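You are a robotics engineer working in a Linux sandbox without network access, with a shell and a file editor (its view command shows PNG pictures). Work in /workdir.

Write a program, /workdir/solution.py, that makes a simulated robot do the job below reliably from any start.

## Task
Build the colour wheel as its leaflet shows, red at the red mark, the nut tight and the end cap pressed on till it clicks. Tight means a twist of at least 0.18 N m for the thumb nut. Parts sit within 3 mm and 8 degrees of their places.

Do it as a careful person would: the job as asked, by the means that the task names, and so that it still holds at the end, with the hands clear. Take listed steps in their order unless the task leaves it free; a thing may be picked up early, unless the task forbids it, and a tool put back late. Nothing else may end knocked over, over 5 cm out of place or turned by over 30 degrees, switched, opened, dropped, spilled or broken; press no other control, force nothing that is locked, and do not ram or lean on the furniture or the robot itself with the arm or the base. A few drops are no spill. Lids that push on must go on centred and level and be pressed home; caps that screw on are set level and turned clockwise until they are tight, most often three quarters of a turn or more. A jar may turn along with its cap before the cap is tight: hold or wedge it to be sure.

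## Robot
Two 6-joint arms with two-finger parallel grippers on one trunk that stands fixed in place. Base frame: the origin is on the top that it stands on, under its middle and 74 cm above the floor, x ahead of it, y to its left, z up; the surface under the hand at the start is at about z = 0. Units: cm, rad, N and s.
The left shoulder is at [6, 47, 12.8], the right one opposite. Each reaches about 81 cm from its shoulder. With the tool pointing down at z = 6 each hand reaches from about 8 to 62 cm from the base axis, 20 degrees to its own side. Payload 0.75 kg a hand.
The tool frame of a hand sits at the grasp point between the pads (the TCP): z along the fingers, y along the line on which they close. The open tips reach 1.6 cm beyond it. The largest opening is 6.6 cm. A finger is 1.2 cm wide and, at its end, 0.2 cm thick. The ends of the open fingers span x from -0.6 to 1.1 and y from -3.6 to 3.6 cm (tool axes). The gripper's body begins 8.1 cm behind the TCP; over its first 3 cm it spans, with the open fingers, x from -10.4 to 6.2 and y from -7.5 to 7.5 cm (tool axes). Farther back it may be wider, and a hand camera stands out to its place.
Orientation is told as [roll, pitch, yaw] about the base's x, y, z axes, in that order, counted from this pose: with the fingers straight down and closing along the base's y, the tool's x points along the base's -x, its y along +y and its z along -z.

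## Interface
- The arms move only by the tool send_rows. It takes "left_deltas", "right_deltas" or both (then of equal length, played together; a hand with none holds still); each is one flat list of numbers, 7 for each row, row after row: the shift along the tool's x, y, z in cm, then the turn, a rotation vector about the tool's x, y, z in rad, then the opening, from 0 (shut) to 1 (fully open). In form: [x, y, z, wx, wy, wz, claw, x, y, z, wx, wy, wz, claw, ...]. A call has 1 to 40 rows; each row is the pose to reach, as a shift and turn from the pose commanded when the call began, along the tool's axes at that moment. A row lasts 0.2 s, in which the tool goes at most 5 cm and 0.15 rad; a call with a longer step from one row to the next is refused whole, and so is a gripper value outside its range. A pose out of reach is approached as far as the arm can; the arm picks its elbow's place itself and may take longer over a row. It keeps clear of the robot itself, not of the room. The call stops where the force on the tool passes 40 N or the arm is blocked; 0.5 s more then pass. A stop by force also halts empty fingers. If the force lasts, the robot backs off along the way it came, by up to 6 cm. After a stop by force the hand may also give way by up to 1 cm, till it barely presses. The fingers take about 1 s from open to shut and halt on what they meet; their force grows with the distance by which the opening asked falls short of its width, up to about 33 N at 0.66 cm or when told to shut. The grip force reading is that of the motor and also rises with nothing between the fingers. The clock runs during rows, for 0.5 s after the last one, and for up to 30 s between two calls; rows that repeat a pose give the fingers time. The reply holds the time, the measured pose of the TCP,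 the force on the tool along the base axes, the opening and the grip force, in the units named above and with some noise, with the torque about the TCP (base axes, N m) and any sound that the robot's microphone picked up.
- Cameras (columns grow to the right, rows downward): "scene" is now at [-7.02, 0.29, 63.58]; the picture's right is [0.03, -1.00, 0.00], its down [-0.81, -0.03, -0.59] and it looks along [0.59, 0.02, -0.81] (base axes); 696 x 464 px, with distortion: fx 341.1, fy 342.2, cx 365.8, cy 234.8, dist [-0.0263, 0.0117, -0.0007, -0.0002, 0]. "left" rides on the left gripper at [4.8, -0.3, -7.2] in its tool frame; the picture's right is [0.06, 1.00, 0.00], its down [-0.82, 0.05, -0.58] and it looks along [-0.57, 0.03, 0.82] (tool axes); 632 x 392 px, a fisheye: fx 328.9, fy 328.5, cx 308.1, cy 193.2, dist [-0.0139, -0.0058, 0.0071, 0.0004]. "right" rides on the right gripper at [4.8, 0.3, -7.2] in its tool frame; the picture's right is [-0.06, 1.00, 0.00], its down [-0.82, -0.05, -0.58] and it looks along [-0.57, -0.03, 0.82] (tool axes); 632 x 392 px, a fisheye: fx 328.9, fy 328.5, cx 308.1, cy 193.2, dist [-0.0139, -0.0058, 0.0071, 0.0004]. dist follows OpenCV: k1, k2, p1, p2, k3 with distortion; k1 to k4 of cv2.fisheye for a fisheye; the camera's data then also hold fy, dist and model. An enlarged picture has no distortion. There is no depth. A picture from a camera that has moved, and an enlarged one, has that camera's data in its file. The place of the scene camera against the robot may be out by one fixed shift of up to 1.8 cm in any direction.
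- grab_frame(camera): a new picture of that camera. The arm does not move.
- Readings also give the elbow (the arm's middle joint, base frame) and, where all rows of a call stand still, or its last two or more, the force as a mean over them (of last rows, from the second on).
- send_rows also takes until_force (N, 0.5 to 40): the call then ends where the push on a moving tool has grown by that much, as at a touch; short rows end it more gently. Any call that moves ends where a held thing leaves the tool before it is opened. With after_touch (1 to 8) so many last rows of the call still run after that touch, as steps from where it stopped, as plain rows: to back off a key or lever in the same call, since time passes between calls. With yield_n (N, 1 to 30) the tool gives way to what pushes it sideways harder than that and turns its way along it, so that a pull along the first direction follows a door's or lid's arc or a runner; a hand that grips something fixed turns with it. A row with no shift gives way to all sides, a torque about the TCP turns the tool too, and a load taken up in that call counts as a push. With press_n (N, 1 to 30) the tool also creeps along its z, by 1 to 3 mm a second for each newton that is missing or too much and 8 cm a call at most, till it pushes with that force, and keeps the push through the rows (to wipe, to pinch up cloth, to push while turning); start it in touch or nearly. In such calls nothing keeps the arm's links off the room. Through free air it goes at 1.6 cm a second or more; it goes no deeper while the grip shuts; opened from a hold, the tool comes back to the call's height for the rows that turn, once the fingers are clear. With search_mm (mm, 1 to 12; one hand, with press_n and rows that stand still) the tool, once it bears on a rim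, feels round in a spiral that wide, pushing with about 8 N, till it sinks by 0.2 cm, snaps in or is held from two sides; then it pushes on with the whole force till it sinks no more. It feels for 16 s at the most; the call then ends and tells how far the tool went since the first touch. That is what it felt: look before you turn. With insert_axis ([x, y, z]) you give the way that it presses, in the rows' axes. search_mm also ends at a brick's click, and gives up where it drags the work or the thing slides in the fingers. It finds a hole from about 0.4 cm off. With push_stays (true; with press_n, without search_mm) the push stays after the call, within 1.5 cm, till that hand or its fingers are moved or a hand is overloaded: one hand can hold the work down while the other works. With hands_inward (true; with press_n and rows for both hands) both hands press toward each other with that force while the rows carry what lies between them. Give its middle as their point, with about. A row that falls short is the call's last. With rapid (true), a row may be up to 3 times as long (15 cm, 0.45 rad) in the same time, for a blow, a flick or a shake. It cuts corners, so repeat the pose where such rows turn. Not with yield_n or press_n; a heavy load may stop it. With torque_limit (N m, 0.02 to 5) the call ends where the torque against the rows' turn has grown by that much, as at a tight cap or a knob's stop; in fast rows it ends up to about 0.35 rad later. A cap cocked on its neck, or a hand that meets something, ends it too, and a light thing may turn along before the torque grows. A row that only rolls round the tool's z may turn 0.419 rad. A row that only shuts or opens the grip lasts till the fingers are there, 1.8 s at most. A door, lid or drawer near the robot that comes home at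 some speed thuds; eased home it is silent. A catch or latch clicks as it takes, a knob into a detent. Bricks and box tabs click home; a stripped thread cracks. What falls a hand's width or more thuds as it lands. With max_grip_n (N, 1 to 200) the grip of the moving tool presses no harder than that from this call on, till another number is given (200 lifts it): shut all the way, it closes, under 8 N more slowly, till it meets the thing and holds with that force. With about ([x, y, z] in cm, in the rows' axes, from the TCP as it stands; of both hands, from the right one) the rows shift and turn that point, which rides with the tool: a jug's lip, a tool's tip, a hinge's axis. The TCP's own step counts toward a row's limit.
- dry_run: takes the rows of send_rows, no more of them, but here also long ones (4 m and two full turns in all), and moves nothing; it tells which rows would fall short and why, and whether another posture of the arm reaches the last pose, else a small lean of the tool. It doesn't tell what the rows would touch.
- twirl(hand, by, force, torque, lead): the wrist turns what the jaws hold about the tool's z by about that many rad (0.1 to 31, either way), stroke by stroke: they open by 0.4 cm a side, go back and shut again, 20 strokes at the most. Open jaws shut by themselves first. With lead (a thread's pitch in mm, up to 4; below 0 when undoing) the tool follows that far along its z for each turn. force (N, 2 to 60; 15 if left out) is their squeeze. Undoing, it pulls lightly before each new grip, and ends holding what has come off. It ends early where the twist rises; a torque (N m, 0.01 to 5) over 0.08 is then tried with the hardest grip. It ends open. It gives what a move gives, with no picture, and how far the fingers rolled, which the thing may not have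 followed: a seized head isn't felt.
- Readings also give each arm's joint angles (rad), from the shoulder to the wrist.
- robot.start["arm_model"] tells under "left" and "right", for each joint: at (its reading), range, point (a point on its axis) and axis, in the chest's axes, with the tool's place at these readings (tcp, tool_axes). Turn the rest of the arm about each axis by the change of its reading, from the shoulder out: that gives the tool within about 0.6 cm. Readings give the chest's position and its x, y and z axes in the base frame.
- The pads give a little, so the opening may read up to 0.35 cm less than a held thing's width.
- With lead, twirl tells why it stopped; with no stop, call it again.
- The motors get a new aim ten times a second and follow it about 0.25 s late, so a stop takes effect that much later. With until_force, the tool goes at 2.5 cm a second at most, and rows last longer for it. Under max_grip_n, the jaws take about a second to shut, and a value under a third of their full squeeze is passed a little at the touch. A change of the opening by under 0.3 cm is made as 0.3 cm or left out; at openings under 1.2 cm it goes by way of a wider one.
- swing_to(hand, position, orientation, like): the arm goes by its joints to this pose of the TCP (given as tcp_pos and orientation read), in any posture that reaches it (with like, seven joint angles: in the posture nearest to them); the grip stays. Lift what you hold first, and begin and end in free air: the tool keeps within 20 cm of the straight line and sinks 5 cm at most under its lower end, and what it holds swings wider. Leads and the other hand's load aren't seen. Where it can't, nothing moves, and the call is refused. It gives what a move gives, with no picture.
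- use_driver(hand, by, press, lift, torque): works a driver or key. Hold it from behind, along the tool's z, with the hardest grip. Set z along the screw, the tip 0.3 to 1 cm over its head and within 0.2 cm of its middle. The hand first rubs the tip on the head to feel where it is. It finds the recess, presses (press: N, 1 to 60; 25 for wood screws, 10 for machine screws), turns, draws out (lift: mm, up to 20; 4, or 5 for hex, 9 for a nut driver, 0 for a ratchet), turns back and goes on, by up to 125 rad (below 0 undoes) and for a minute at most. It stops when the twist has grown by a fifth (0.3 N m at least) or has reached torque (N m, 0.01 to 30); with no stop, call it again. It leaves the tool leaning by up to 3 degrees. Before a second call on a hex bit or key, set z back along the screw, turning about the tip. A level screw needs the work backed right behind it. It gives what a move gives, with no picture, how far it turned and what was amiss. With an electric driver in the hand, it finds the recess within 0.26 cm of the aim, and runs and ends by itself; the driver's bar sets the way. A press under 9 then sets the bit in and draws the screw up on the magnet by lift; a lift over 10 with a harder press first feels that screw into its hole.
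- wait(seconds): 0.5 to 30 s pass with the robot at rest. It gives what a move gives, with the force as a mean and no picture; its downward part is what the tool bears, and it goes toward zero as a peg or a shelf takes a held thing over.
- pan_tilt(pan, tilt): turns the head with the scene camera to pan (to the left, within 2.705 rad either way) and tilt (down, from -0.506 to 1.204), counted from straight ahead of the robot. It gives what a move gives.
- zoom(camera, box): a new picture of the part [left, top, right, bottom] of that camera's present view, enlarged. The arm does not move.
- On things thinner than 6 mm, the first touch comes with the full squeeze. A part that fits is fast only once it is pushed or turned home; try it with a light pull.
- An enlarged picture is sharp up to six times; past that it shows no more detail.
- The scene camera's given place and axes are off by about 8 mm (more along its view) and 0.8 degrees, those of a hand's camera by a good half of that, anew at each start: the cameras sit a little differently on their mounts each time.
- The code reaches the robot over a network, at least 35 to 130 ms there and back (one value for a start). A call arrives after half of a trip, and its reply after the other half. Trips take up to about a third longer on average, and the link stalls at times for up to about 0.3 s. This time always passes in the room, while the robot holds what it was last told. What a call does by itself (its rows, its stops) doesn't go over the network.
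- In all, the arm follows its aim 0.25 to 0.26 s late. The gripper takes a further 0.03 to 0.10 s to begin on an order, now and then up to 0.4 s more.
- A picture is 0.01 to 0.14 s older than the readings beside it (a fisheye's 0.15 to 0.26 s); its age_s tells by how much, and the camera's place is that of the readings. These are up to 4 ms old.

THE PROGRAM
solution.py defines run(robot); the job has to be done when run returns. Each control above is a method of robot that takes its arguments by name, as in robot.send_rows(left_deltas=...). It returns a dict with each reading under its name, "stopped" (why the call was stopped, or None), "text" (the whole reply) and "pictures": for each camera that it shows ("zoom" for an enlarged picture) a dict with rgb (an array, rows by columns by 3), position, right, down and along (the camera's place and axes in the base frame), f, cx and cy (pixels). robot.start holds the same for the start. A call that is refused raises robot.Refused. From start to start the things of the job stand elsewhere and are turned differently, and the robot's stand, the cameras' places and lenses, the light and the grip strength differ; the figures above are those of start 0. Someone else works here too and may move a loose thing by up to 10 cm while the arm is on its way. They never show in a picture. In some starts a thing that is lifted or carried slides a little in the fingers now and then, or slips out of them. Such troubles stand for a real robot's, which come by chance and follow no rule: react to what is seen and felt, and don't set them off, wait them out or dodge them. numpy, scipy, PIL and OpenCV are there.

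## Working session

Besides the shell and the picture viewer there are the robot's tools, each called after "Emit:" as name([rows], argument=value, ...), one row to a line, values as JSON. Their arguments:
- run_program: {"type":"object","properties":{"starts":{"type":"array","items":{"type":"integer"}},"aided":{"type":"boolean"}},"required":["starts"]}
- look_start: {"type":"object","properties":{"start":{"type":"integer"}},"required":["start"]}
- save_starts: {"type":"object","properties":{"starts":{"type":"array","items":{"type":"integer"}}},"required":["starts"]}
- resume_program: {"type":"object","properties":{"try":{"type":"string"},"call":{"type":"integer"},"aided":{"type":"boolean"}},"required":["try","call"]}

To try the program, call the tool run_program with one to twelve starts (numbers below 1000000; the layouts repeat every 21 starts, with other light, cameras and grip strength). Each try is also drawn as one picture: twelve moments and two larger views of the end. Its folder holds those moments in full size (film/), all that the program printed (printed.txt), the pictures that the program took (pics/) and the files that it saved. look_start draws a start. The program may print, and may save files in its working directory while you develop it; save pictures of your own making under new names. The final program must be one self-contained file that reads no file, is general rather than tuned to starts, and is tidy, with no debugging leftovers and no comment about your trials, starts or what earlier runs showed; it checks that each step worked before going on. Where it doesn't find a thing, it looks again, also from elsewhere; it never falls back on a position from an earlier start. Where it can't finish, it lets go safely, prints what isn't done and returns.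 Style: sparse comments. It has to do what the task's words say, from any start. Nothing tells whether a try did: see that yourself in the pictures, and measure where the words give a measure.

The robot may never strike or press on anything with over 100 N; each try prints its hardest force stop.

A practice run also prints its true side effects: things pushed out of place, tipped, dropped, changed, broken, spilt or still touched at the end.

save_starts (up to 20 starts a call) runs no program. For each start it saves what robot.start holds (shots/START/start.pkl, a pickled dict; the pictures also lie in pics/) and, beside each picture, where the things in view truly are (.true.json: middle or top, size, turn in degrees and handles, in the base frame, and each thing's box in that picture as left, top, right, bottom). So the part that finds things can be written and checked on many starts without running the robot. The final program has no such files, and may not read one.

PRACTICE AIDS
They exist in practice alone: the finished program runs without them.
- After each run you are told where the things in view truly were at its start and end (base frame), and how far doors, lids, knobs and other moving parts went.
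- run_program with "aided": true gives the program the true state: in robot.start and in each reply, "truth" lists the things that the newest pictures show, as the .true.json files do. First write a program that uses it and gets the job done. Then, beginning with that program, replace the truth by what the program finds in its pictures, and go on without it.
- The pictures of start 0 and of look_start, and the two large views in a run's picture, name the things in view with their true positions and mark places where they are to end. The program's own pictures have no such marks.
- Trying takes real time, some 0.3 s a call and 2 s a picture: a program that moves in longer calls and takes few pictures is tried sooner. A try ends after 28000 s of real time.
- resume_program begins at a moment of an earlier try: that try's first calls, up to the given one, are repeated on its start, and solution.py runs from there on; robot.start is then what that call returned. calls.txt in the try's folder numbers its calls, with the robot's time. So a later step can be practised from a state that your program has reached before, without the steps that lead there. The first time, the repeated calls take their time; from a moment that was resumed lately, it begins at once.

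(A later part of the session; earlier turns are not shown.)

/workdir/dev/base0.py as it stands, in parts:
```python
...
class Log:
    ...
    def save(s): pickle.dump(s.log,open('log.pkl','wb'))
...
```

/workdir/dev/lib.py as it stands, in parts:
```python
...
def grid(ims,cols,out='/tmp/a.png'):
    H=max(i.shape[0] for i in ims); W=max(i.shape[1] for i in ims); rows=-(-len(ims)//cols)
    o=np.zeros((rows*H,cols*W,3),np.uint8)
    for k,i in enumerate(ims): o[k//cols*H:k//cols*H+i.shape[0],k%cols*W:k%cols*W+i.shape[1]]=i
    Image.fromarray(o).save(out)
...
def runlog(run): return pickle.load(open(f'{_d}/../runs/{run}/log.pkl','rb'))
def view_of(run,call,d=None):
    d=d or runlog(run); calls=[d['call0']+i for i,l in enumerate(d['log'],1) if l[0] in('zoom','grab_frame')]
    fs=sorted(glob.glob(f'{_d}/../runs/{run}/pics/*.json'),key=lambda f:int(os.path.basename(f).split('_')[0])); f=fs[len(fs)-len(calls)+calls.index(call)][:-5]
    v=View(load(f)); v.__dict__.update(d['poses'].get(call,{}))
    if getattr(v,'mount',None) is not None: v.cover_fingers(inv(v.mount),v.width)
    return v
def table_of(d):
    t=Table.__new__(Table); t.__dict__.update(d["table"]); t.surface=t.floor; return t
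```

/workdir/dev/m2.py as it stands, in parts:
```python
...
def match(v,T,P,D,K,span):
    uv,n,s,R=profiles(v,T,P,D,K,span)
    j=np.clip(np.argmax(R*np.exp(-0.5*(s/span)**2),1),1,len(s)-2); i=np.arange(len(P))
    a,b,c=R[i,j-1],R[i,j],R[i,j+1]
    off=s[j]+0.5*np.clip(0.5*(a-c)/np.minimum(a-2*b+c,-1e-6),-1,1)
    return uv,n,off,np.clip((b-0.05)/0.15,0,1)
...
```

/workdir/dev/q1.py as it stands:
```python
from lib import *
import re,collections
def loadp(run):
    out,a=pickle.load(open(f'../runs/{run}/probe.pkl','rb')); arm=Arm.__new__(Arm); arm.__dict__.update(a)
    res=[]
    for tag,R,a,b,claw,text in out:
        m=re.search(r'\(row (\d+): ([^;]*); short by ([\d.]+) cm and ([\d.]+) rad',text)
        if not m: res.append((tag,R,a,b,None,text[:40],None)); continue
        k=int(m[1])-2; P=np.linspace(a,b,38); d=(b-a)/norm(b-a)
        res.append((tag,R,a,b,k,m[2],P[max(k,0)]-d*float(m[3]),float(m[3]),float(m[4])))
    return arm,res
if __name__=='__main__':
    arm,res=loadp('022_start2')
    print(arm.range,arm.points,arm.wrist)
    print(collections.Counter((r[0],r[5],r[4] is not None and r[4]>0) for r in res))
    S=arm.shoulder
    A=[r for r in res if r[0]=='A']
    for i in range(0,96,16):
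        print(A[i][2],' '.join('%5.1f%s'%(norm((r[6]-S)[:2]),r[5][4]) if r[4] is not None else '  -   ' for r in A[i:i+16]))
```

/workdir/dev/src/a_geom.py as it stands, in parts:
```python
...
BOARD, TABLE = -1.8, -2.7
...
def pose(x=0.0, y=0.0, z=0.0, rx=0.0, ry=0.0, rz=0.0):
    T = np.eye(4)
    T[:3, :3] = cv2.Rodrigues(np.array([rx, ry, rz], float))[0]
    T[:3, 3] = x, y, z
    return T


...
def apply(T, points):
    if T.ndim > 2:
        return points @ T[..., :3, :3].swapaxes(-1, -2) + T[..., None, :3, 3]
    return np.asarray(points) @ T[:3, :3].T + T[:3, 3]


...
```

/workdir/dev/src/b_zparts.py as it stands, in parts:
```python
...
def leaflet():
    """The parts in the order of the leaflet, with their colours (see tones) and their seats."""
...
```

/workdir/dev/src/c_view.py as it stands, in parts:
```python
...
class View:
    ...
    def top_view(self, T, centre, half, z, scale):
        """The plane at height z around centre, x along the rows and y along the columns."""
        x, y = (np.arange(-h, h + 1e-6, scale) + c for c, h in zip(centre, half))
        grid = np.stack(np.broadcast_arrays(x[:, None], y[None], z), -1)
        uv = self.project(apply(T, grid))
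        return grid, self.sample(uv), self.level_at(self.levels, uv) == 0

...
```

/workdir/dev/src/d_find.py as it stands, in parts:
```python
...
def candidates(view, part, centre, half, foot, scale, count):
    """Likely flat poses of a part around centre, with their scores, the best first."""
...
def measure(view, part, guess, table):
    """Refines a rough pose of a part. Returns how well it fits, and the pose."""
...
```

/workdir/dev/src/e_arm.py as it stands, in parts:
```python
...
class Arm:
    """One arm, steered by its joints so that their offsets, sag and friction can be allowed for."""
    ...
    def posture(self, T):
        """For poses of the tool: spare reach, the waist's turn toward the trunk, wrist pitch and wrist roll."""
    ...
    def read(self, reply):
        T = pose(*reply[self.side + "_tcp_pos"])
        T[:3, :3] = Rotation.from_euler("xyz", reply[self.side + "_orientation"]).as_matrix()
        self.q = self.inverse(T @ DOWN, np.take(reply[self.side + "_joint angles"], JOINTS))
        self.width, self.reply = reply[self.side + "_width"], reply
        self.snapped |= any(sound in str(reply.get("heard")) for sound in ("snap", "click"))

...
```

```bash
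cd /workdir/dev; export OMP_NUM_THREADS=1 OPENBLAS_NUM_THREADS=1; cat > q3.py <<'E'
from q1 import *
arm,res=loadp('022_start2')
S=arm.shoulder
D=[r for r in res if r[4] and 'body' in r[5]]
Ts=np.array([pose(*r[6])@r[1] for r in D]); sp,wa,pi_,ro=arm.posture(Ts)
Ts=Ts[wa<1.28]; D=[d for d,w in zip(D,wa) if w<1.28]; print(len(Ts))
def bx(P,lo,hi):
    d=np.maximum(np.subtract(lo,P),P-hi); return norm(np.maximum(d,0),axis=-1)+np.minimum(d.max(-1),0)
rnd=np.random.default_rng(0)
def f(x):
    P=x[6:].reshape(-1,3); P=np.vstack([P,P*(1,-1,1)])
    P=apply(Ts,P)-S*(1,1,0); 
    return np.minimum(bx(P,(-10,-x[1],-10),(x[0],x[1],x[2]))-x[3],bx(P,(0,0,-10),(0,0,x[4]))-x[5]).min(1)
for K in (2,3,4,6):
  best=None
  for k in range(14):
    b=np.r_[np.array([5,5,6,5,12,7])+rnd.normal(size=6),np.c_[rnd.uniform(-4,4,K),rnd.uniform(3,7,K),rnd.uniform(-14,0,K)].ravel()]
    r=least_squares(f,b,loss='soft_l1',f_scale=0.2,max_nfev=50)
    if best is None or r.cost<best.cost: best=r
  e=f(best.x); print(best.x[:6],best.x[6:].reshape(-1,3).round(1).tolist(),np.percentile(e,[0,2,10,50,90,98,100]))
E
python q3.py
```

```text
388
[  4.575   2.712   5.719   9.452 -53.496  59.546] [[-0.1, 3.4, -1.7], [1.0, 4.8, -6.3]] [-2.023 -1.185 -0.533  0.014  0.561  1.21   2.098]
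[ 4.456  2.71   5.657  9.299  6.067 12.55 ] [[-2.0, 5.7, -8.5], [1.4, 4.8, -6.2], [-0.0, 3.5, -1.3]] [-1.904 -0.754 -0.432  0.005  0.464  1.058  4.258]
[  4.426   2.71    5.98    8.688 102.167  -0.883] [[1.9, 5.1, -5.9], [-1.4, 6.5, -9.3], [0.3, 3.7, -0.6], [-1.5, 4.8, -4.1]] [-2.287 -0.653 -0.363  0.008  0.342  1.116  4.549]
[  4.506   2.86    5.926   8.296  12.918 -21.317] [[-1.7, 5.0, -4.0], [-3.3, 6.2, -10.0], [0.9, 6.8, -8.8], [1.7, 5.1, -4.2], [0.3, 3.7, 0.0], [5.3, 1.0, -11.0]] [-2.527 -0.828 -0.362  0.004  0.275  0.547  0.886]
```

```bash
cd /workdir/runs; awk '/CHECKPOINT 1$/{f=1} /CHECKPOINT 2$/{f=0} f' 020_start7/notes.txt | cut -c1-200 | head -50;  awk '/CHECKPOINT 15/{f=1} f' 020_start7/notes.txt | cut -c1-200 | head -22; echo;  awk -F'[# ]' '$2>=160 && $2<=200' 020_start1/notes.txt | cut -c1-200
```

```text
#132 CHECKPOINT 1
#132 way [0, 1] [0] 1
#135 plan yellow block 15.69 left [0.3  0.   1.95 0.   0.   0.  ] [-7.3  36.44 -1.82  0.49 -0.15  4.49] [ -8.   16.   -1.8  -0.   -0.  -90. ] set_down
#135 way [0, 1] [0] 1
#138 found yellow block 0.9 [-7.33 36.41 -1.85  0.16  0.37  4.65]
#140 close [-7.31 36.43 -1.84  0.04  0.96  4.58] 0.96 0.84
#141   miss [-0.04 -0.08 -0.23] [ 0.2   0.9  -0.17]
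#144 at grip [ 0.15  0.1   0.03  0.2   0.36 -0.1 ]
#145 width 3.92 31.4
#146 way [0, 5, 16, 1] [0, 0, 0] 40
#149 hold [-0.14  0.05 -0.02  0.35 -0.64 -0.53] 0.92 106
#151 set down [-0.09  0.05 -0.05  0.06  0.08  0.13]
#153 way [0, 3, 1] [0, 0] 7
#156 plan yellow block 6.93 right [ -0.07   0.     2.08  17.97  -0.   179.1 ] [ -7.95  16.09  -1.8    0.1    0.02 -89.87] [   0.     -7.45    0.     -0.     -0.   -180.  ] fit
#156 way [0, 1] [0] 1
#159 found yellow block 0.9 [ -7.98  16.03  -1.82  -0.38  -0.67 -90.  ]
#161 close [ -7.99  15.98  -1.84  -0.22  -0.9  -89.98] 0.85 0.91
#162   miss [-0.27  0.09 -0.13] [-0.12 -0.21 -0.12]
#163   miss [ 0.15  0.07 -0.1 ] [ 1.07  0.04 -0.48]
#165 at grip [-0.33  0.08 -0.71  0.2  -0.2  -0.12]
#165 TROUBLE the fingers did not get down beside the yellow block
#168 plan yellow block 7.97 right [ 0.52  0.    1.96  0.   11.46  0.  ] [ -7.99  15.98  -1.84  -0.22  -0.9  -89.98] [   0.     -7.45    0.     -0.     -0.   -180.  ] fit
#168 way [0, 8, 1] [0, 0] 3
#171 found yellow block 0.95 [ -7.9   16.09  -1.81   0.84   0.69 -89.92]
#173 close [ -7.9   16.13  -1.79   1.17   0.89 -89.97] 0.97 0.95
#174   miss [ 0.04  0.09 -0.06] [ 0.01  0.75 -0.08]
#175 at grip [-0.07 -0.01  0.36  0.19 -0.13 -0.09]
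#175 TROUBLE the fingers did not get down beside the yellow block
#178 plan yellow block 8.0 right [ -0.07   0.     2.08  17.97  -0.   179.1 ] [ -7.9   16.13  -1.79   1.17   0.89 -89.97] [   0.     -7.45    0.     -0.     -0.   -180.  ] fit
#178 way [0, 1] [1] 1
#181 found yellow block 0.91 [ -7.98  16.    -1.81  -0.47  -0.71 -90.04]
#183 close [ -7.98  16.    -1.82  -0.25  -0.85 -90.  ] 0.9 0.92
#184   miss [-0.04  0.07 -0.21] [ 0.24 -0.1   0.01]
#187 at grip [-0.01  0.07  0.29  0.08 -0.08 -0.08]
#188 width 3.92 31.4
#189 way [0, 5, 40, 41, 1] [0, 0, 0, 0] 132
#192 hold [-0.21  0.11 -0.04 -0.15  0.04  0.6 ] 0.88 107
#192 wheel [ 0.03  0.1  -0.04  0.11  0.07  0.07] 0.96 107
#193   miss [-0.01 -0.05 -0.08] [-0.21  0.06  0.1 ]
#193 over [-0.01  0.25  1.98  0.22  0.06  0.06]
#194 between [ 0.04  0.29  1.36  0.21  0.03 -0.09]
#195   miss [ 0.04  0.   -0.  ] [ 0.35 -0.07 -0.05]
#195 aimed [ 0.04  0.    1.3  -0.36 -0.06  0.02]
#196 in [-0.02 -0.01  0.3   0.14 -0.1   0.13]
#197 down [ 0.   -0.02  0.03  0.19  0.    0.25]
#200 wheel [ 0.05  0.12 -0.04  0.08  0.05  0.1 ] 0.88 203
#200 on wheel yellow block [ 0.02 -0.03  0.04  0.2  -0.95  0.08] 0.96 0.92
#663 CHECKPOINT 15
#663 way [0, 1] [0] 1
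#666 plan end cap 4.74 left [  0.04   0.     2.08   0.   -11.46   0.  ] [17.5  23.01 -1.77 -0.1   0.28 -0.01] [  0.    0.    7.3   0.   -0.  -75. ] fit
#666 way [0, 1] [0] 1
#669 found end cap 0.91 [17.44 23.   -1.82  0.05  0.17  0.58]
#671 close [17.42 22.99 -1.82 -0.01  0.55 -0.11] 0.93 0.87
#672   miss [ 0.11 -0.1   0.24] [ 0.07  0.24 -0.03]
#673   miss [-0.09  0.06  0.23] [-0.55  0.81 -0.02]
#675 at grip [ 0.45  0.28  0.34 -0.66  0.86  0.08]
#675 TROUBLE the fingers did not get down beside the end cap
#678 plan end cap 4.83 left [  0.04   0.     2.08   0.   -11.46   0.  ] [ 17.42  22.99  -1.82  -0.37   0.46 -75.01] [  0.    0.    7.3   0.   -0.  -75. ] fit
#678 way [0, 1] [0] 1
#681 found end cap 0.87 [17.45 23.   -1.86 -0.01  0.16  0.01]
#683 close [ 17.44  22.98  -1.84  -0.27   0.41 -75.05] 0.93 0.87
#684   miss [-0.02 -0.08  0.07] [0.27 0.22 0.12]
#686 at grip [-0.04 -0.12  0.03  0.19 -0.13  0.04]
#687 width 1.37 30.9
#688 way [0, 5, 14, 1] [0, 0, 0] 47
#691 hold [-0.12  0.06  0.03 -0.22  0.22  0.  ] 0.93 43
#691 wheel [-0.21  0.23  0.    0.03 -0.14  0.43] 0.83 201
#692   miss [-0.16 -0.23  0.23] [-0.07 -0.35  0.06]
#693   miss [0.03 0.12 0.21] [-0.83  0.35  0.17]

#160 close [ 13.12  40.92  -1.8    0.32   0.29 -15.88] 0.93 0.9
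#161   miss [ 0.07  0.11 -0.09] [-0.01 -0.2   0.22]
#163 at grip [ 0.   -0.08 -0.    0.05 -0.07  0.08]
#164 width 3.91 33.0
#165 way [0, 5, 16, 1] [0, 1, 0] 43
#168 hold [ 0.02  0.13  0.02 -0.56 -0.21 -0.17] 0.83 102
#170 set down [ 0.   -0.03  0.01 -0.15 -0.01  0.01]
#173 plan green block 7.43 left [ -0.07   0.     2.08  17.97  -0.   179.1 ] [-1.97 30.99 -1.8  -0.13 -0.1  67.51] [ -5.26  -5.26  -0.     0.    -0.   135.  ] fit
#173 way [0, 5, 14, 1] [0, 0, 0] 9
#177 found green block 0.85 [-1.93 30.89 -1.74  0.23 -0.46 67.67]
#179 close [-1.93 30.87 -1.75  0.2  -0.25 67.67] 0.92 0.75
#180   miss [ 0.17 -0.03 -0.04] [-0.54 -0.02  0.03]
#181   miss [ 0.18 -0.03 -0.03] [-0.54 -0.02  0.03]
#184 at grip [-0.01  0.01  0.05 -0.12 -0.07  0.17]
#185 width 3.91 32.8
#186 way [0, 5, 31, 1] [0, 0, 0] 63
#189 hold [ 0.13  0.04 -0.1  -0.26  4.98 -1.79] 0.85 100
#189 wheel [ 0.05  0.   -0.02  0.18  0.18  0.  ] 0.83 107
#189 TROUBLE the left hand can't reach its goal
#191 way [0, 4, 12, 1] [0, 0, 0] 36
#194 hold [-0.11  0.02 -0.04  0.25  0.45  0.25] 0.87 107
#196 set down [-0.19 -0.02  0.03  0.04  0.45  0.11]
#198 way [0, 3, 1] [0, 0] 7
```

```bash
cd /workdir/runs; awk -F'[# ]' '$2>=340 && $2<=512' 020_start1/notes.txt | grep -v "  miss" | cut -c1-170
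```

```text
#341 close [  1.2   42.47  -1.73  -0.27   0.6  144.02] 0.96 0.94
#344 at grip [-0.07  0.03  0.08 -0.07  0.23 -0.11]
#345 width 3.91 32.8
#346 way [0, 5, 15, 1] [0, 0, 0] 34
#350 hold [-0.35  0.01 -0.26  0.2  -0.25  3.19] 0.96 97
#350 wheel [ 0.07  0.09 -0.05  0.1   0.06 -0.12] 0.61 83
#351 over [-0.02  0.18  1.83 -0.29 -0.18  0.56]
#352 between [ 0.09  0.38  1.42  0.11 -0.36 -0.08]
#357 aimed [-0.08  0.05  1.34  0.13  0.6   0.19]
#358 in [ 0.24  0.13  1.11  0.09 -1.22 -0.22]
#359 STOP stopped in row 2 (left hand): it sank and bears again, or is held from two sides; the commanded pose is now the measured one
#359 TEXT the left tool went since the first touch: [-0.45, 0.25, -1.1]
#359 searched [-0.2  -0.07 -0.04 -0.05 -2.42 -0.31]
#362 wheel [-0.05  0.09 -0.07  0.16  0.01  0.61] 0.73 189
#362 on wheel pink block [ 0.08  0.02 -0.16  0.55 -2.05 -0.92] 0.66 0.87
#362 CHECKPOINT 7
#363 plan white block 20.69 left [  0.06   0.     3.43   0.   -11.46   0.  ] [  9.98  22.    -1.77   0.24  -0.36 -96.1 ] [  3.76   0.     0.    -0.    -0.   -90.  ] fit
#363 way [0, 1] [2] 1
#366 found white block 0.88 [ 10.03  22.05  -1.78   0.49  -0.03 -96.05]
#368 close [ 10.03  22.05  -1.77   0.31  -0.1  -96.03] 0.95 0.76
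#371 at grip [-0.07 -0.1   0.01  0.05 -0.04  0.03]
#372 width 3.15 32.8
#373 way [0, 5, 1] [0, 0] 21
#375 STOP stopped in row 6 (left hand): the held thing left the tool; the commanded pose is now the measured one
#375 TROUBLE a part slipped out of the left hand
#378 way [0, 1] [0] 1
#381 follow [-0.05  0.16  0.03  0.17 -0.25  0.76] 0.86
#387 found white block 0.96 [  9.84  20.89  -1.77   0.07  -0.23 -84.12]
#388 plan white block 21.2 left [ -0.53   0.     3.31 -17.97   0.   179.1 ] [  9.84  20.89  -1.77   0.07  -0.23 -84.12] [  3.76   0.     0.    -0.    -0.   -90.  ] fit
#388 way [0, 1] [0] 1
#391 found white block 0.91 [  9.82  20.96  -1.8   -0.07  -0.18 -83.94]
#393 close [  9.81  20.95  -1.78  -0.04  -0.35 -83.94] 0.91 0.92
#396 at grip [ 0.05  0.04  0.05  0.13  0.24 -0.16]
#397 width 3.15 33.5
#398 way [0, 5, 1] [0, 0] 19
#401 hold [ 0.04  0.02 -0.01 -0.81 -0.24  0.35] 1.0 83
#401 wheel [-0.11  0.16 -0.07  0.06 -0.03  0.47] 0.73 196
#405 over [-0.12  0.37  3.07  0.09  0.1   0.18]
#406 between [ 0.04  0.29  2.12 -0.12 -0.24  0.23]
#411 aimed [-0.14  0.21  1.74  0.23  0.04  0.01]
#412 in [ 0.12  0.29  1.48  0.5  -1.01  0.62]
#413 TEXT the left tool went since the first touch: [-1.04, -0.46, -0.16]
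#413 searched [ 0.55 -0.82  1.32  0.1  -0.51 -0.53]
#414 way [0, 1] [0] 1
#417 hold [ 0.09 -0.03  0.06  0.16 -2.75  0.19] 1.0 82
#417 wheel [-0.53  0.28  0.06  0.04  0.04  0.4 ] 0.28 78
#417 wheel [-0.96  0.61 -0.1   0.05 -0.01 -0.35] 0.79 227
#420 over [ 0.02  0.19  3.16 -0.3  -0.1  -0.17]
#421 between [ 0.09  0.36  1.95 -0.02 -0.2   0.09]
#424 aimed [-0.06  0.02  1.9  -0.82 -0.49  0.28]
#425 in [ 0.11  0.28  1.56  0.67 -0.87  0.03]
#426 TEXT the left tool went since the first touch: [-0.27, -0.11, 0.0]
#426 searched [ 0.22 -0.1   1.58 -1.07 -0.52 -0.52]
#427 way [0, 1] [0] 1
#430 hold [-0.01  0.   -0.01 -0.05 -0.81 -0.07] 0.99 80
#430 wheel [-1.24  0.95 -0.09 -0.02 -0.04 -1.15] 0.73 199
#434 over [-0.03  0.23  3.17  0.14 -0.04  0.04]
#435 between [-0.05  0.27  2.03  0.25 -0.03  0.21]
#440 aimed [ 0.11 -0.01  1.97  0.09 -0.16 -0.19]
#441 in [ 0.23  0.19  1.49  0.74 -1.12 -0.03]
#442 TEXT the left tool went since the first touch: [0.2, 0.19, -0.24]
#442 searched [ 0.09  0.26  1.26 -0.77 -1.06 -3.41]
#443 way [0, 1] [0] 1
#446 hold [ 0.1   0.03  0.03  1.08 -2.31  0.45] 0.85 87
#446 wheel [-1.28  0.98  0.13 -0.05 -0.08 -3.27] 0.14 37
#446 wheel [-0.57  1.94 -0.09 -0.1  -0.03 -1.49] 0.74 202
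#446 way [0, 1] [0] 1
#449 hold [-0.03  0.04 -0.01  0.33 -0.17 -0.04] 0.92 94
#449 wheel [-0.58  1.99 -0.1  -0.07  0.01 -1.46] 0.75 186
#450 over [ 0.13  0.24  3.17 -0.17  0.01  0.11]
#451 between [-0.04  0.41  1.88  0.14 -0.02 -0.17]
#453 aimed [ 0.01  0.04  1.75 -0.15 -0.4   0.02]
#454 in [ 0.05  0.2   1.21  0.17 -0.82  0.75]
#455 STOP stopped in row 2 (left hand): it sank and bears again, or is held from two sides; the commanded pose is now the measured one
#455 TEXT the left tool went since the first touch: [-0.35, 0.27, -0.26]
#455 searched [-0.24 -0.09  0.94  0.97 -0.25  3.44]
#456 TROUBLE the white block did not go onto its pegs
#458 way [0, 13, 1] [0, 0] 15
#461 hold [ 0.06 -0.01  0.02  0.68 -0.11 -0.18] 0.97 100
#463 set down [ 0.08  0.1   0.01  0.19  0.17 -0.24]
#466 plan white block 19.97 left [  0.06   0.     3.43   0.   -11.46   0.  ] [   6.06   15.89   -1.8     0.29   -0.07 -112.74] [  3.76   0.     0.    -0.     0.   -90.  ]
#466 way [0, 3, 1] [0, 0] 3
#469 found white block 0.93 [   6.08   15.79   -1.8     0.24   -0.24 -112.92]
#471 close [   6.11   15.83   -1.79    0.18   -0.27 -112.92] 0.95 0.85
#474 at grip [-0.01 -0.02  0.    0.12 -0.08 -0.  ]
#475 width 3.15 33.5
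#476 way [0, 5, 1] [0, 0] 15
#479 hold [-0.01  0.05 -0.04 -0.63  0.46  0.16] 0.93 110
#479 wheel [-0.78  2.1  -0.14 -0.01  0.08 -1.76] 0.74 168
#481 over [-0.07  0.42  3.11 -0.3   0.31  0.25]
#482 between [ 0.09  0.25  2.05 -0.15 -0.37  0.09]
#487 aimed [ 0.05 -0.22  1.85 -0.28  0.15 -0.16]
#488 in [ 0.22 -0.03  1.2   0.43 -0.58 -0.22]
#489 STOP stopped in row 2 (left hand): it sank and bears again, or is held from two sides; the commanded pose is now the measured one
#489 TEXT the left tool went since the first touch: [-0.03, 0.44, -0.61]
#489 searched [-0.2  -0.11  0.58  0.32 -0.77  1.48]
#490 down [-0.19 -0.11  0.47  0.33 -0.83  1.5 ]
#493 hold [-0.07  0.01  0.04  0.    1.53  0.07] 0.94 111
#493 wheel [-0.96  2.43 -0.13  0.03  0.15 -1.96] 0.75 165
#497 over [-0.25  0.28  3.1  -0.18  0.45 -0.15]
#498 between [-0.03  0.36  2.06  0.01 -0.22  0.07]
#501 aimed [-0.06 -0.    1.8  -0.8  -0.48  0.64]
#502 in [ 0.07  0.1   1.56 -0.11 -0.87  0.53]
#503 TEXT the left tool went since the first touch: [-0.04, -0.41, -0.15]
#503 searched [ 0.47  0.16  1.42  1.82 -0.43  0.22]
#504 way [0, 1] [0] 1
#507 hold [ 0.19 -0.    0.01  0.64 -3.8  -0.03] 0.9 110
#507 wheel [-0.84  2.34 -0.12  0.06  0.16 -2.4 ] 0.78 187
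#508 over [-0.07  0.39  3.    0.21  0.07 -0.02]
#509 between [ 0.18  0.32  2.11 -0.13 -0.16  0.08]
#510 aimed [ 0.01 -0.01  1.6   0.04  0.08 -0.08]
#511 in [-0.06 -0.    0.32 -0.11 -0.13  0.19]
#512 down [-0.02  0.03  0.11 -0.05 -0.3   0.24]
```

```bash
cd /workdir/dev; export OMP_NUM_THREADS=1 OPENBLAS_NUM_THREADS=1; cat > st.py <<'E'
from lib import *
import re
rows=[]
for run in sys.argv[1:]:
    run=os.path.basename(run); d=runlog(run); st=d['states'].get('ready')
    if not st: continue
    arms={}
    for x in st['arms']:
        a=Arm.__new__(Arm); a.__dict__.update(x); arms[a.side]=a
    name=side=None; aimed=None
    for l in open(f'../runs/{run}/notes.txt'):
        m=re.match(r'#(\d+) plan (\D+) [\d.]+ (\w+)',l)
        if m: name,side=m[2],m[3]
        m=re.match(r'#(\d+) (aimed|in) \[([^]]*)\]',l)
        if m:
            v=np.array(m[3].split(),float)
            if m[2]=='aimed': aimed=v; continue
            a=arms[side]; a.snapped=False; a.read(d['log'][int(m[1])-1-d['call0']][2]); sp=a.posture(a.tool)[0]
            kind='C' if name.split()[0] in 'red orange yellow green teal blue purple pink'.split() else 'S' if 'block' in name else 'P'
            ok=v[2]<(0.7 if kind!='P' else 7.95)
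            rows.append((kind,sp,ok,norm(aimed[:2]),norm(v[:2]-aimed[:2]),name,run))
for kind in 'CSP':
    for lo,hi in ((0,2),(2,4),(4,7),(7,11),(11,30)):
        r=[x for x in rows if x[0]==kind and lo<=x[1]<hi]
        if r: print(kind,lo,hi,len(r),'ok %.2f aim %.2f drift %.2f'%(np.mean([x[2] for x in r]),np.mean([x[3] for x in r]),np.mean([x[4] for x in r])), sorted({x[5].split()[0] for x in r}))
E
python st.py ../runs/019_* ../runs/020_* ../runs/018_*
```

```text
C 0 2 4 ok 0.75 aim 0.08 drift 0.15 ['green', 'pink', 'purple']
C 2 4 24 ok 0.71 aim 0.08 drift 0.11 ['green', 'orange', 'pink', 'purple', 'yellow']
C 4 7 13 ok 0.85 aim 0.10 drift 0.16 ['orange', 'purple', 'red']
C 7 11 15 ok 0.73 aim 0.09 drift 0.12 ['blue', 'orange', 'red', 'teal']
C 11 30 26 ok 0.81 aim 0.10 drift 0.14 ['blue', 'green', 'orange', 'pink', 'teal', 'yellow']
S 0 2 1 ok 0.00 aim 0.06 drift 0.18 ['white']
S 2 4 14 ok 0.50 aim 0.08 drift 0.15 ['black', 'white']
S 4 7 10 ok 0.60 aim 0.08 drift 0.12 ['black', 'brown', 'white']
S 7 11 3 ok 0.33 aim 0.05 drift 0.14 ['grey', 'white']
S 11 30 6 ok 0.67 aim 0.07 drift 0.14 ['grey']
P 2 4 4 ok 0.75 aim 0.07 drift 0.14 ['end', 'hub']
P 4 7 8 ok 0.62 aim 0.11 drift 0.23 ['collar', 'end', 'hub', 'pointer', 'thumb']
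P 7 11 7 ok 0.71 aim 0.06 drift 0.12 ['collar', 'pointer', 'thumb']
```

```bash
cd /workdir/dev; export OMP_NUM_THREADS=1 OPENBLAS_NUM_THREADS=1; grep -E "^#38 found" ../runs/020_start6/notes.txt | cut -c1-120; awk '/CHECKPOINT 6$/{f=1} /CHECKPOINT 7$/{f=0} f' ../runs/020_start6/notes.txt | grep -vE "  miss|TEXT" | cut -c1-160 | head -40; python - <<'E'
from lib import *
d=runlog('020_start6')
ims=[view_of('020_start6',c,d).image.astype(np.uint8) for c in range(33,39)]
print([i.shape for i in ims])
grid(ims,3)
E
```

```text
#38 found red block 1.0 [  -8.49  -16.71   -1.79    0.65   -1.39 -126.14]
#38 found orange block 0.95 [  8.84 -38.59  -1.76  -0.     0.52 153.89]
#38 found yellow block 0.99 [-20.66  26.81  -2.66   0.64  -0.7  -65.88]
#38 found green block 1.0 [ 16.42  40.52  -1.83  -0.57  -0.88 125.13]
#38 found teal block 1.0 [  1.51 -24.    -1.81   0.8   -0.61 -81.94]
#38 found blue block 0.93 [-20.79   0.84  -2.66  -0.19   0.05   7.82]
#38 found purple block 0.97 [-13.23 -33.76  -2.04   5.27 -10.28 -53.72]
#38 found pink block 0.99 [  1.04  41.26  -2.02  -0.72  -1.07 176.76]
#38 found white block 0.97 [ 10.04  22.03  -1.84   0.57  -0.54 -96.03]
#38 found grey block 0.97 [ 19.12 -37.22  -1.82   0.18   0.33 -74.76]
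#38 found black block 0.99 [  7.26  30.45  -1.87  -0.6   -0.56 149.35]
#38 found brown block 1.0 [ 10.04 -22.02  -1.81   0.32  -0.95 -83.25]
#38 found hub 0.91 [ 4.27 17.2  -1.78 -0.19  0.17  0.28]
#38 found pointer 0.85 [18.7  -1.41 -1.9  -0.58  0.21 78.08]
#38 found collar 0.99 [ 14.91 -14.2   -1.8    0.14  -0.1    0.02]
#38 found thumb nut 0.97 [ 17.5  -20.5   -1.79  -0.13  -0.07  -0.11]
#38 found end cap 0.44 [-31.06 -48.26  -2.7    0.02   0.09   0.  ]
#363 CHECKPOINT 6
#363 way [0, 7, 10, 1] [0, 0, 0] 153
#366 plan pink block 4.54 left [0.3  0.   1.95 0.   0.   0.  ] [  1.04  41.26  -2.02  -0.72  -1.07 176.76] [  5.26   5.26  -0.     0.     0.   -45.  ] fit
#366 way [0, 1] [0] 1
#369 found pink block 0.96 [  0.99  41.05  -1.89  -0.89   0.46 177.16]
#371 close [  1.    41.06  -1.91  -0.62   0.18 177.19] 0.98 0.95
#374 at grip [ 0.11  0.11  0.02  0.15 -0.06 -0.48]
#375 width 3.93 22.9
#376 way [0, 5, 15, 1] [0, 0, 0] 36
#380 hold [ 0.09  0.1   0.02 -0.18 -0.44 -0.87] 0.84 102
#380 wheel [-0.02 -0.05 -0.06  0.17 -0.26  0.15] 0.8 94
#381 over [ 0.07  0.36  2.03  0.11 -0.27 -0.17]
#382 between [ 0.03  0.2   1.18 -0.24 -0.02  0.28]
#386 aimed [-0.01 -0.05  1.11  0.16  0.31  0.16]
#387 in [-0.03 -0.05  0.78 -0.02 -0.07 -0.06]
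#388 searched [-0.45  0.17 -0.17 -0.48 -1.82 -1.06]
#393 wheel [ 0.07 -0.06 -0.04  0.17 -0.32 -1.37] 0.5 132
#393 on wheel pink block [-0.02 -0.34  0.16  0.17 -0.64 -0.55] 0.29 0.67
#393 way [0, 1] [0] 1
#396 follow [ 0.07  0.05  0.09  0.31 -0.   -1.47] 0.87
#402 found pink block 0.0 None
#402 way [0, 1] [0] 1
#404 way [0, 1] [0] 1
#407 wheel [ 0.07  0.01 -0.07  0.17 -0.25 -1.57] 0.83 364
#407 on wheel pink block [-0.01 -0.13  0.27  1.21  0.09  0.65] 0.58 0.01
#407 way [0, 1] [0] 1
#410 found pink block 0.0 None
#410 way [0, 1] [0] 1
#413 found pink block 0.0 None
#413 way [0, 1] [0] 1
#416 found pink block 0.0 None
#416 way [0, 1] [0] 1
#418 way [0, 1] [0] 1
#421 found pink block 0.0 None
#421 way [0, 1] [0] 1
#424 found pink block 0.0 None
#424 TROUBLE the pink block was not found
#425 way [0, 1] [0] 1
#428 follow [ 0.06  0.06  0.1   0.29  0.04 -1.47] 0.88
#434 found pink block 0.95 [-4.15 49.61 -2.7   0.51  0.19 -3.8 ]
[(460, 696, 3), (460, 696, 3), (460, 696, 3), (460, 696, 3), (460, 696, 3), (460, 696, 3)]
```

View /tmp/a.png

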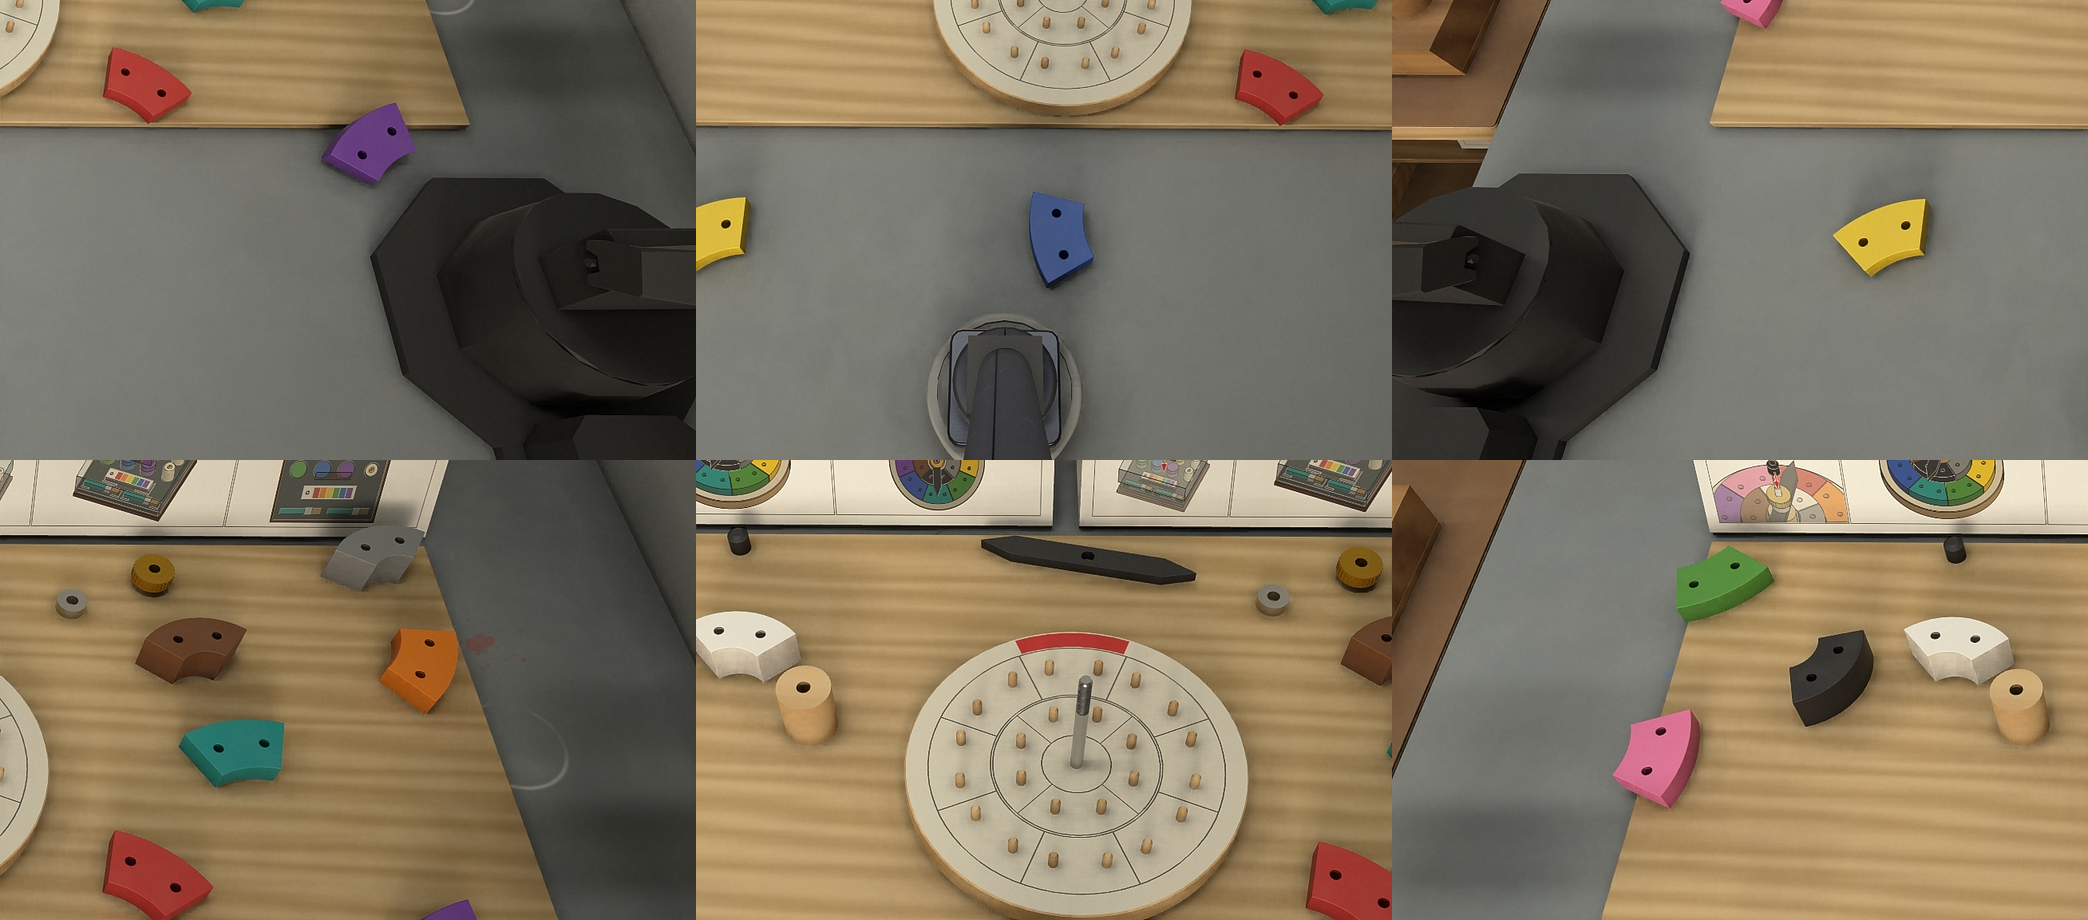

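```bash
cd /workdir/dev; export OMP_NUM_THREADS=1 OPENBLAS_NUM_THREADS=1; python - <<'E'
from lib import *
d=runlog('020_start6')
for i in range(386,398):
    n,k,r=d['log'][i-1]; print(i,n,r.get('t'),r.get('left_tcp_pos'),r.get('left_width'),r.get('left_grip_force'),r.get('left_ft_force'),r.get('heard'),k.get('left_deltas',[0])[-1],r.get('stopped'))
print([(i,l[2]['heard']) for i,l in enumerate(d['log'],1) if l[2].get('heard')])
ims=[view_of('020_start6',c,d).image.astype(np.uint8) for c in (380,393,396,407)]
grid(ims,2)
E
awk '/CHECKPOINT 6$/{f=1} /CHECKPOINT 7$/{f=0} f' ../runs/020_start6/notes.txt | grep -E "TEXT|STOP" | grep -v "stops so" | cut -c1-160
```

```text
386 send_rows 1032.3 [37.04, 0.32, 6.25] 3.93 22.4 [2.8, -4.3, 1.2] None 0.0 None
387 send_rows 1034.3 [37.03, 0.35, 5.93] 3.93 22.6 [6.9, -7.8, 0.7] None 0.0 None
388 send_rows 1052.3 [36.87, 0.85, 4.99] 3.93 22.5 [0.3, 1.4, 4.6] None 0.0 None
389 send_rows 1053.2 [36.53, 0.79, 4.79] 4.45 2.8 [3.3, -3.3, 5.9] None 0.6500000000000001 None
390 send_rows 1055.4 [35.81, 1.62, 5.73] 4.21 19.8 [1.1, 0.9, -4.4] None 0.6500000000000001 None
391 send_rows 1056.8 [36.4, 0.94, 7.14] 4.16 18.8 [-6.8, 11.9, -5.4] None 0.6500000000000001 None
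392 send_rows 1057.8 [36.61, 0.64, 8.21] 4.11 18.0 [0.8, 1.9, -3.7] None 0.6500000000000001 None
393 grab_frame None None None None None None 0 None
394 dry_run None None None None None None 0.6500000000000001 None
395 send_rows 1063.9 [28.44, 45.74, 24.81] 4.06 16.8 [3.7, -0.8, 2.9] None 0.6500000000000001 None
396 grab_frame None None None None None None 0 None
397 zoom None None None None None None 0 None
[(420, 'thud')]
#388 TEXT the left tool went since the first touch: [-0.19, 0.5, -0.14]
#420 TEXT heard: thud
```

View /tmp/a.png

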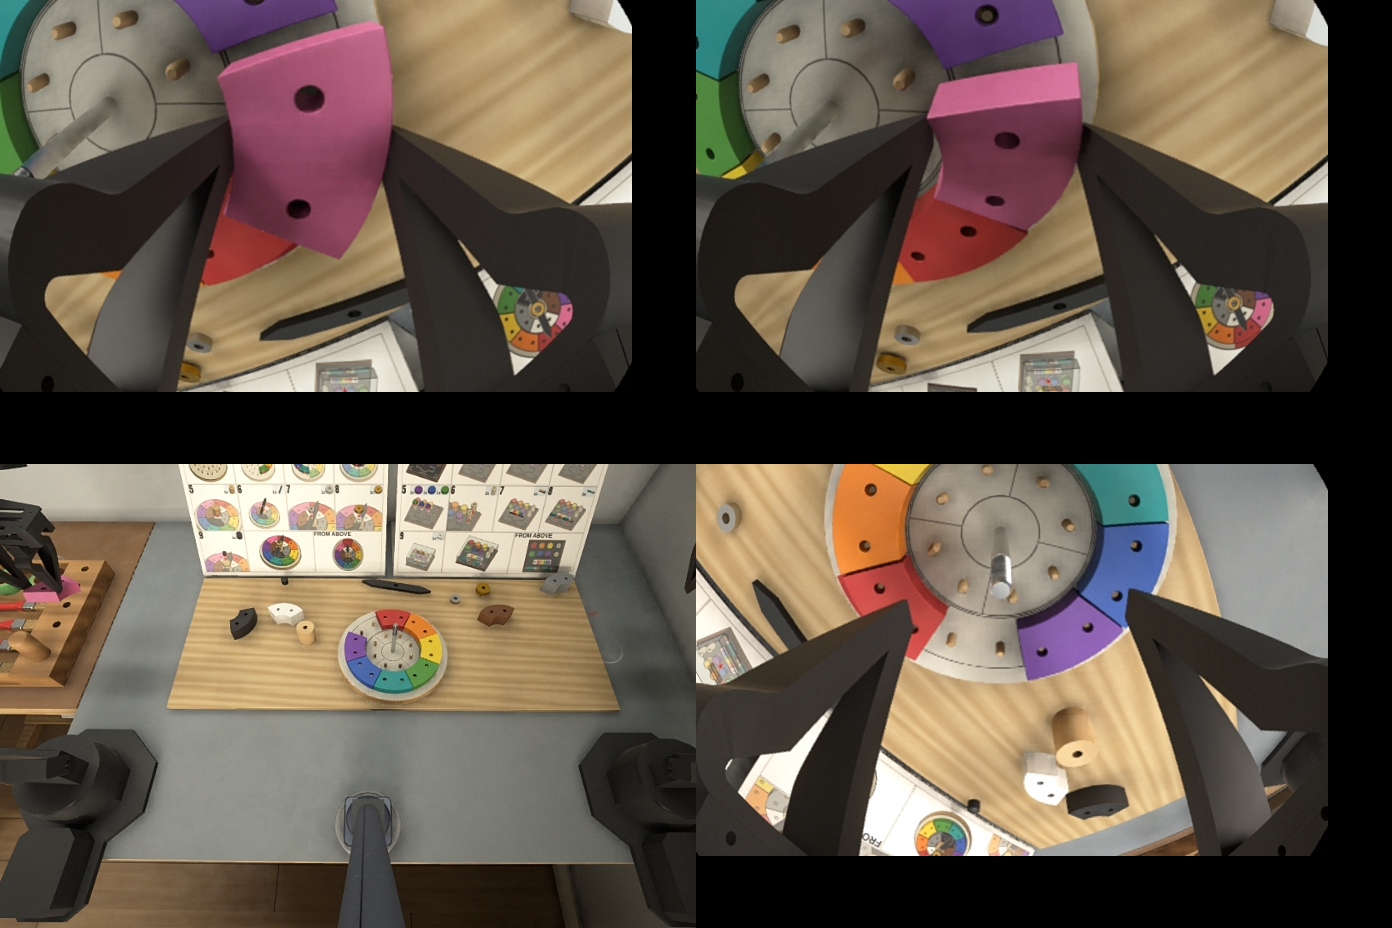

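```bash
cd /workdir/dev; export OMP_NUM_THREADS=1 OPENBLAS_NUM_THREADS=1; python - <<'E'
from lib import *
for run in ('020_start6','020_start1','020_start7'):
  d=runlog(run); L=d['log']; print(run)
  for i,(n,k,r) in enumerate(L):
    if n!='send_rows': continue
    side=[x for x in k if x.endswith('deltas')][0].split('_')[0]; c=k[side+'_deltas'][-1]
    prev=[l for l in L[:i] if l[0]=='send_rows' and side+'_deltas' in l[1]]
    if prev and prev[-1][1][side+'_deltas'][-1]==0 and 0<c<0.7:
        nxt=[l[2] for l in L[i:i+4] if l[0]=='send_rows']
        if run!='020_start6' and i>420: continue
        print(i+1,side[0],'%.2f'%(c*6.6),prev[-1][2][side+'_width'],'|',*['%.2f/%.0f'%(x[side+'_width'],x[side+'_grip_force']) for x in nxt], '| move %.2f'%norm(np.subtract(nxt[1][side+'_tcp_pos'],nxt[0][side+'_tcp_pos'])[:2]))
E
```

```text
020_start6
64 r 4.29 3.93 | 4.34/0 4.34/0 | move 0.05
88 r 4.29 3.93 | 4.34/0 4.34/0 | move 0.04
137 r 4.29 3.93 | 4.34/1 4.34/0 | move 0.10
163 l 4.29 3.93 | 4.34/0 4.34/0 | move 0.07
191 r 4.29 3.93 | 4.34/0 4.34/0 | move 0.13
219 l 4.29 3.93 | 4.32/0 4.34/0 | move 0.10
361 r 4.29 3.95 | 4.34/0 4.34/0 | move 0.11
389 l 4.29 3.93 | 4.45/3 4.21/20 4.16/19 4.11/18 | move 1.10
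460 l 4.29 3.93 | 4.34/0 4.34/0 | move 0.16
479 l 4.26 3.17 | 4.26/0 4.26/0 4.26/0 | move 0.03
507 r 3.46 3.17 | 3.48/0 3.46/0 | move 0.05
532 r 3.46 3.17 | 3.51/1 3.46/0 | move 0.08
558 l 3.46 3.17 | 3.46/0 3.46/0 | move 0.16
583 r 3.46 3.17 | 3.46/0 3.46/0 | move 0.11
608 l 4.50 3.38 | 4.47/0 4.50/0 | move 0.18
636 r 2.80 1.74 | 2.81/0 2.83/0 | move 0.11
660 r 3.20 2.03 | 3.22/0 3.22/0 | move 0.09
682 r 4.00 2.91 | 4.00/0 4.00/0 | move 0.05
696 r 4.40 2.7 | 4.39/0 4.39/0 4.39/0 | move 0.07
708 r 4.40 2.7 | 4.39/0 4.39/0 4.39/0 | move 0.08
718 r 4.40 2.7 | 4.42/0 4.42/0 4.42/0 | move 0.03
728 r 4.40 2.7 | 4.42/0 4.42/0 4.42/0 | move 0.14
739 r 4.40 2.7 | 4.39/0 4.39/0 4.39/0 | move 0.08
752 r 4.40 2.7 | 4.42/0 4.42/0 4.42/0 | move 0.18
764 r 4.40 2.7 | 4.42/0 4.42/0 4.42/0 | move 0.07
775 r 4.40 2.7 | 4.42/0 4.42/0 4.91/0 5.41/0 | move 0.22
020_start1
79 r 4.29 3.91 | 4.32/0 4.32/0 | move 0.15
103 r 4.29 3.91 | 4.32/0 4.32/0 | move 0.07
150 r 4.29 3.91 | 4.30/0 4.30/0 | move 0.13
225 r 4.29 3.91 | 4.32/0 4.30/0 | move 0.04
254 r 4.29 3.91 | 4.30/0 4.30/0 | move 0.09
301 l 4.29 3.91 | 4.30/0 4.30/0 | move 0.03
331 r 4.29 3.91 | 4.30/0 4.30/0 | move 0.10
360 l 4.29 3.91 | 4.30/0 4.30/0 | move 0.14
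377 l 1.20 0.0 | 1.20/0 1.20/0 1.20/0 | move 0.10
020_start7
107 r 4.29 3.92 | 4.33/0 4.33/0 | move 0.17
130 r 4.29 3.92 | 4.33/0 4.33/0 | move 0.06
198 r 4.29 3.92 | 4.33/0 4.33/0 | move 0.04
228 l 4.29 3.92 | 4.34/1 4.33/0 | move 0.23
259 r 4.29 3.92 | 4.33/0 4.33/0 | move 0.05
303 l 4.29 3.92 | 4.33/0 4.33/0 | move 0.06
350 r 4.29 3.92 | 4.33/0 4.33/0 | move 0.12
379 l 4.29 3.92 | 4.31/0 4.33/0 4.33/0 | move 0.16
403 l 3.46 3.15 | 3.43/0 3.44/0 | move 0.46
```

```bash
cd /workdir/dev; export OMP_NUM_THREADS=1 OPENBLAS_NUM_THREADS=1; python - <<'E'
from lib import *
run='020_start6'; d=runlog(run); t=table_of(d); cap=leaflet()[-1]
print(t.spans)
for c,(x,y) in zip(range(33,39),[(x,y) for x in (-18,9) for y in (-31,2,35)]):
    v=view_of(run,c,d)
    for s,T in candidates(v,cap,(x,y),(14,17),BOARD,min(.4,cap.shape.width/8),5):
        f,M=measure(v,cap,T,t)
        print(c,round(s,2),T[:2,3],round(f,2),M[:3,3])
E
```

```text
[(np.float64(20.0), np.float64(53.5)), (np.float64(-47.5), np.float64(36.5))]
33 0.63 [-25.55 -47.51] 0.38 [-25.435 -48.277  -2.713]
33 0.6 [-31.324 -47.51 ] 0.44 [-31.06  -48.278  -2.701]
33 0.59 [-30.951 -31.865] 0.42 [-30.721 -32.58   -2.687]
33 0.59 [-31.51  -44.902] 0.39 [-31.374 -45.694  -2.701]
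33 0.57 [-31.324 -42.854] 0.21 [-31.191 -43.754  -2.684]
34 0.3 [-29.647   2.811] 0.23 [-29.307   2.752  -2.699]
34 0.29 [-31.696   2.625] 0.27 [-31.417   2.769  -2.698]
34 0.24 [-29.089   5.419] 0.27 [-28.76    5.485  -2.695]
34 0.19 [-31.696   6.723] 0.18 [-31.666   6.688  -2.702]
34 0.18 [-30.951   0.763] 0.27 [-30.848   0.64   -2.706]
35 0.63 [-23.874  51.456] 0.43 [-23.54   52.278  -2.686]
35 0.59 [-31.137  51.27 ] 0.24 [-30.886  52.087  -2.687]
35 0.58 [-25.177  44.006] 0.2 [-24.799  44.624  -2.693]
35 0.57 [-27.226  44.006] 0.23 [-26.909  44.626  -2.694]
35 0.57 [-17.169  46.8  ] 0.22 [-16.807  47.576  -2.685]
36 0.4 [ -3.951 -47.324] 0.1 [ -3.389 -48.036  -2.709]
36 0.38 [ -4.696 -45.461] 0.01 [ -4.146 -46.226  -2.7  ]
36 0.35 [ -4.882 -42.295] 0.16 [ -4.41  -42.525  -2.259]
36 0.23 [ 22.869 -35.404] 0.39 [ 22.974 -35.387  -1.79 ]
36 0.22 [ 17.095 -37.452] 0.23 [ 16.978 -37.443  -1.819]
37 0.72 [16.909 -7.246] 0.39 [16.885 -7.29  -1.798]
37 0.65 [18.026 -2.59 ] 0.49 [18.185 -2.525 -1.782]
37 0.65 [18.585 -0.169] 0.49 [18.65  -0.249 -1.789]
37 0.63 [19.144  4.301] 0.47 [19.307  4.36  -1.771]
37 0.61 [17.468 -4.825] 0.33 [17.685 -4.845 -1.77 ]
38 0.65 [10.39  31.341] 0.41 [10.442 31.412 -1.793]
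38 0.58 [ 6.106 32.459] 0.26 [ 6.041 32.526 -1.803]
38 0.52 [ 9.086 29.665] 0.29 [ 9.135 29.88  -1.788]
38 0.5 [19.889 23.519] 0.89 [19.996 23.607 -1.76 ]
38 0.47 [ 8.155 32.459] 0.25 [ 8.223 32.462 -1.794]
```

```bash
cd /workdir/dev; export OMP_NUM_THREADS=1 OPENBLAS_NUM_THREADS=1; python - <<'E'
from lib import *
run='020_start6'; d=runlog(run); st=d['states']['ready']
v=view_of(run,396,d); base=st['arms'][0]['base']
g,top,seen=v.top_view(inv(v.pose)@base,(20,0),(40,70),0.5,0.125)
im=np.clip((top/255)**0.6*255,0,255).astype(np.uint8).copy()
for y in (-47,47):
    for r in (8,12.5): cv2.circle(im,(int((y+70)*8),int((6+20)*8)),int(r*8),(255,0,0),1)
cv2.circle(im,(70*8,20*8),4*8,(255,0,0),1)
Image.fromarray(im[::-1,::-1]).save('/tmp/a.png')
E
```

```text
(no output)
```

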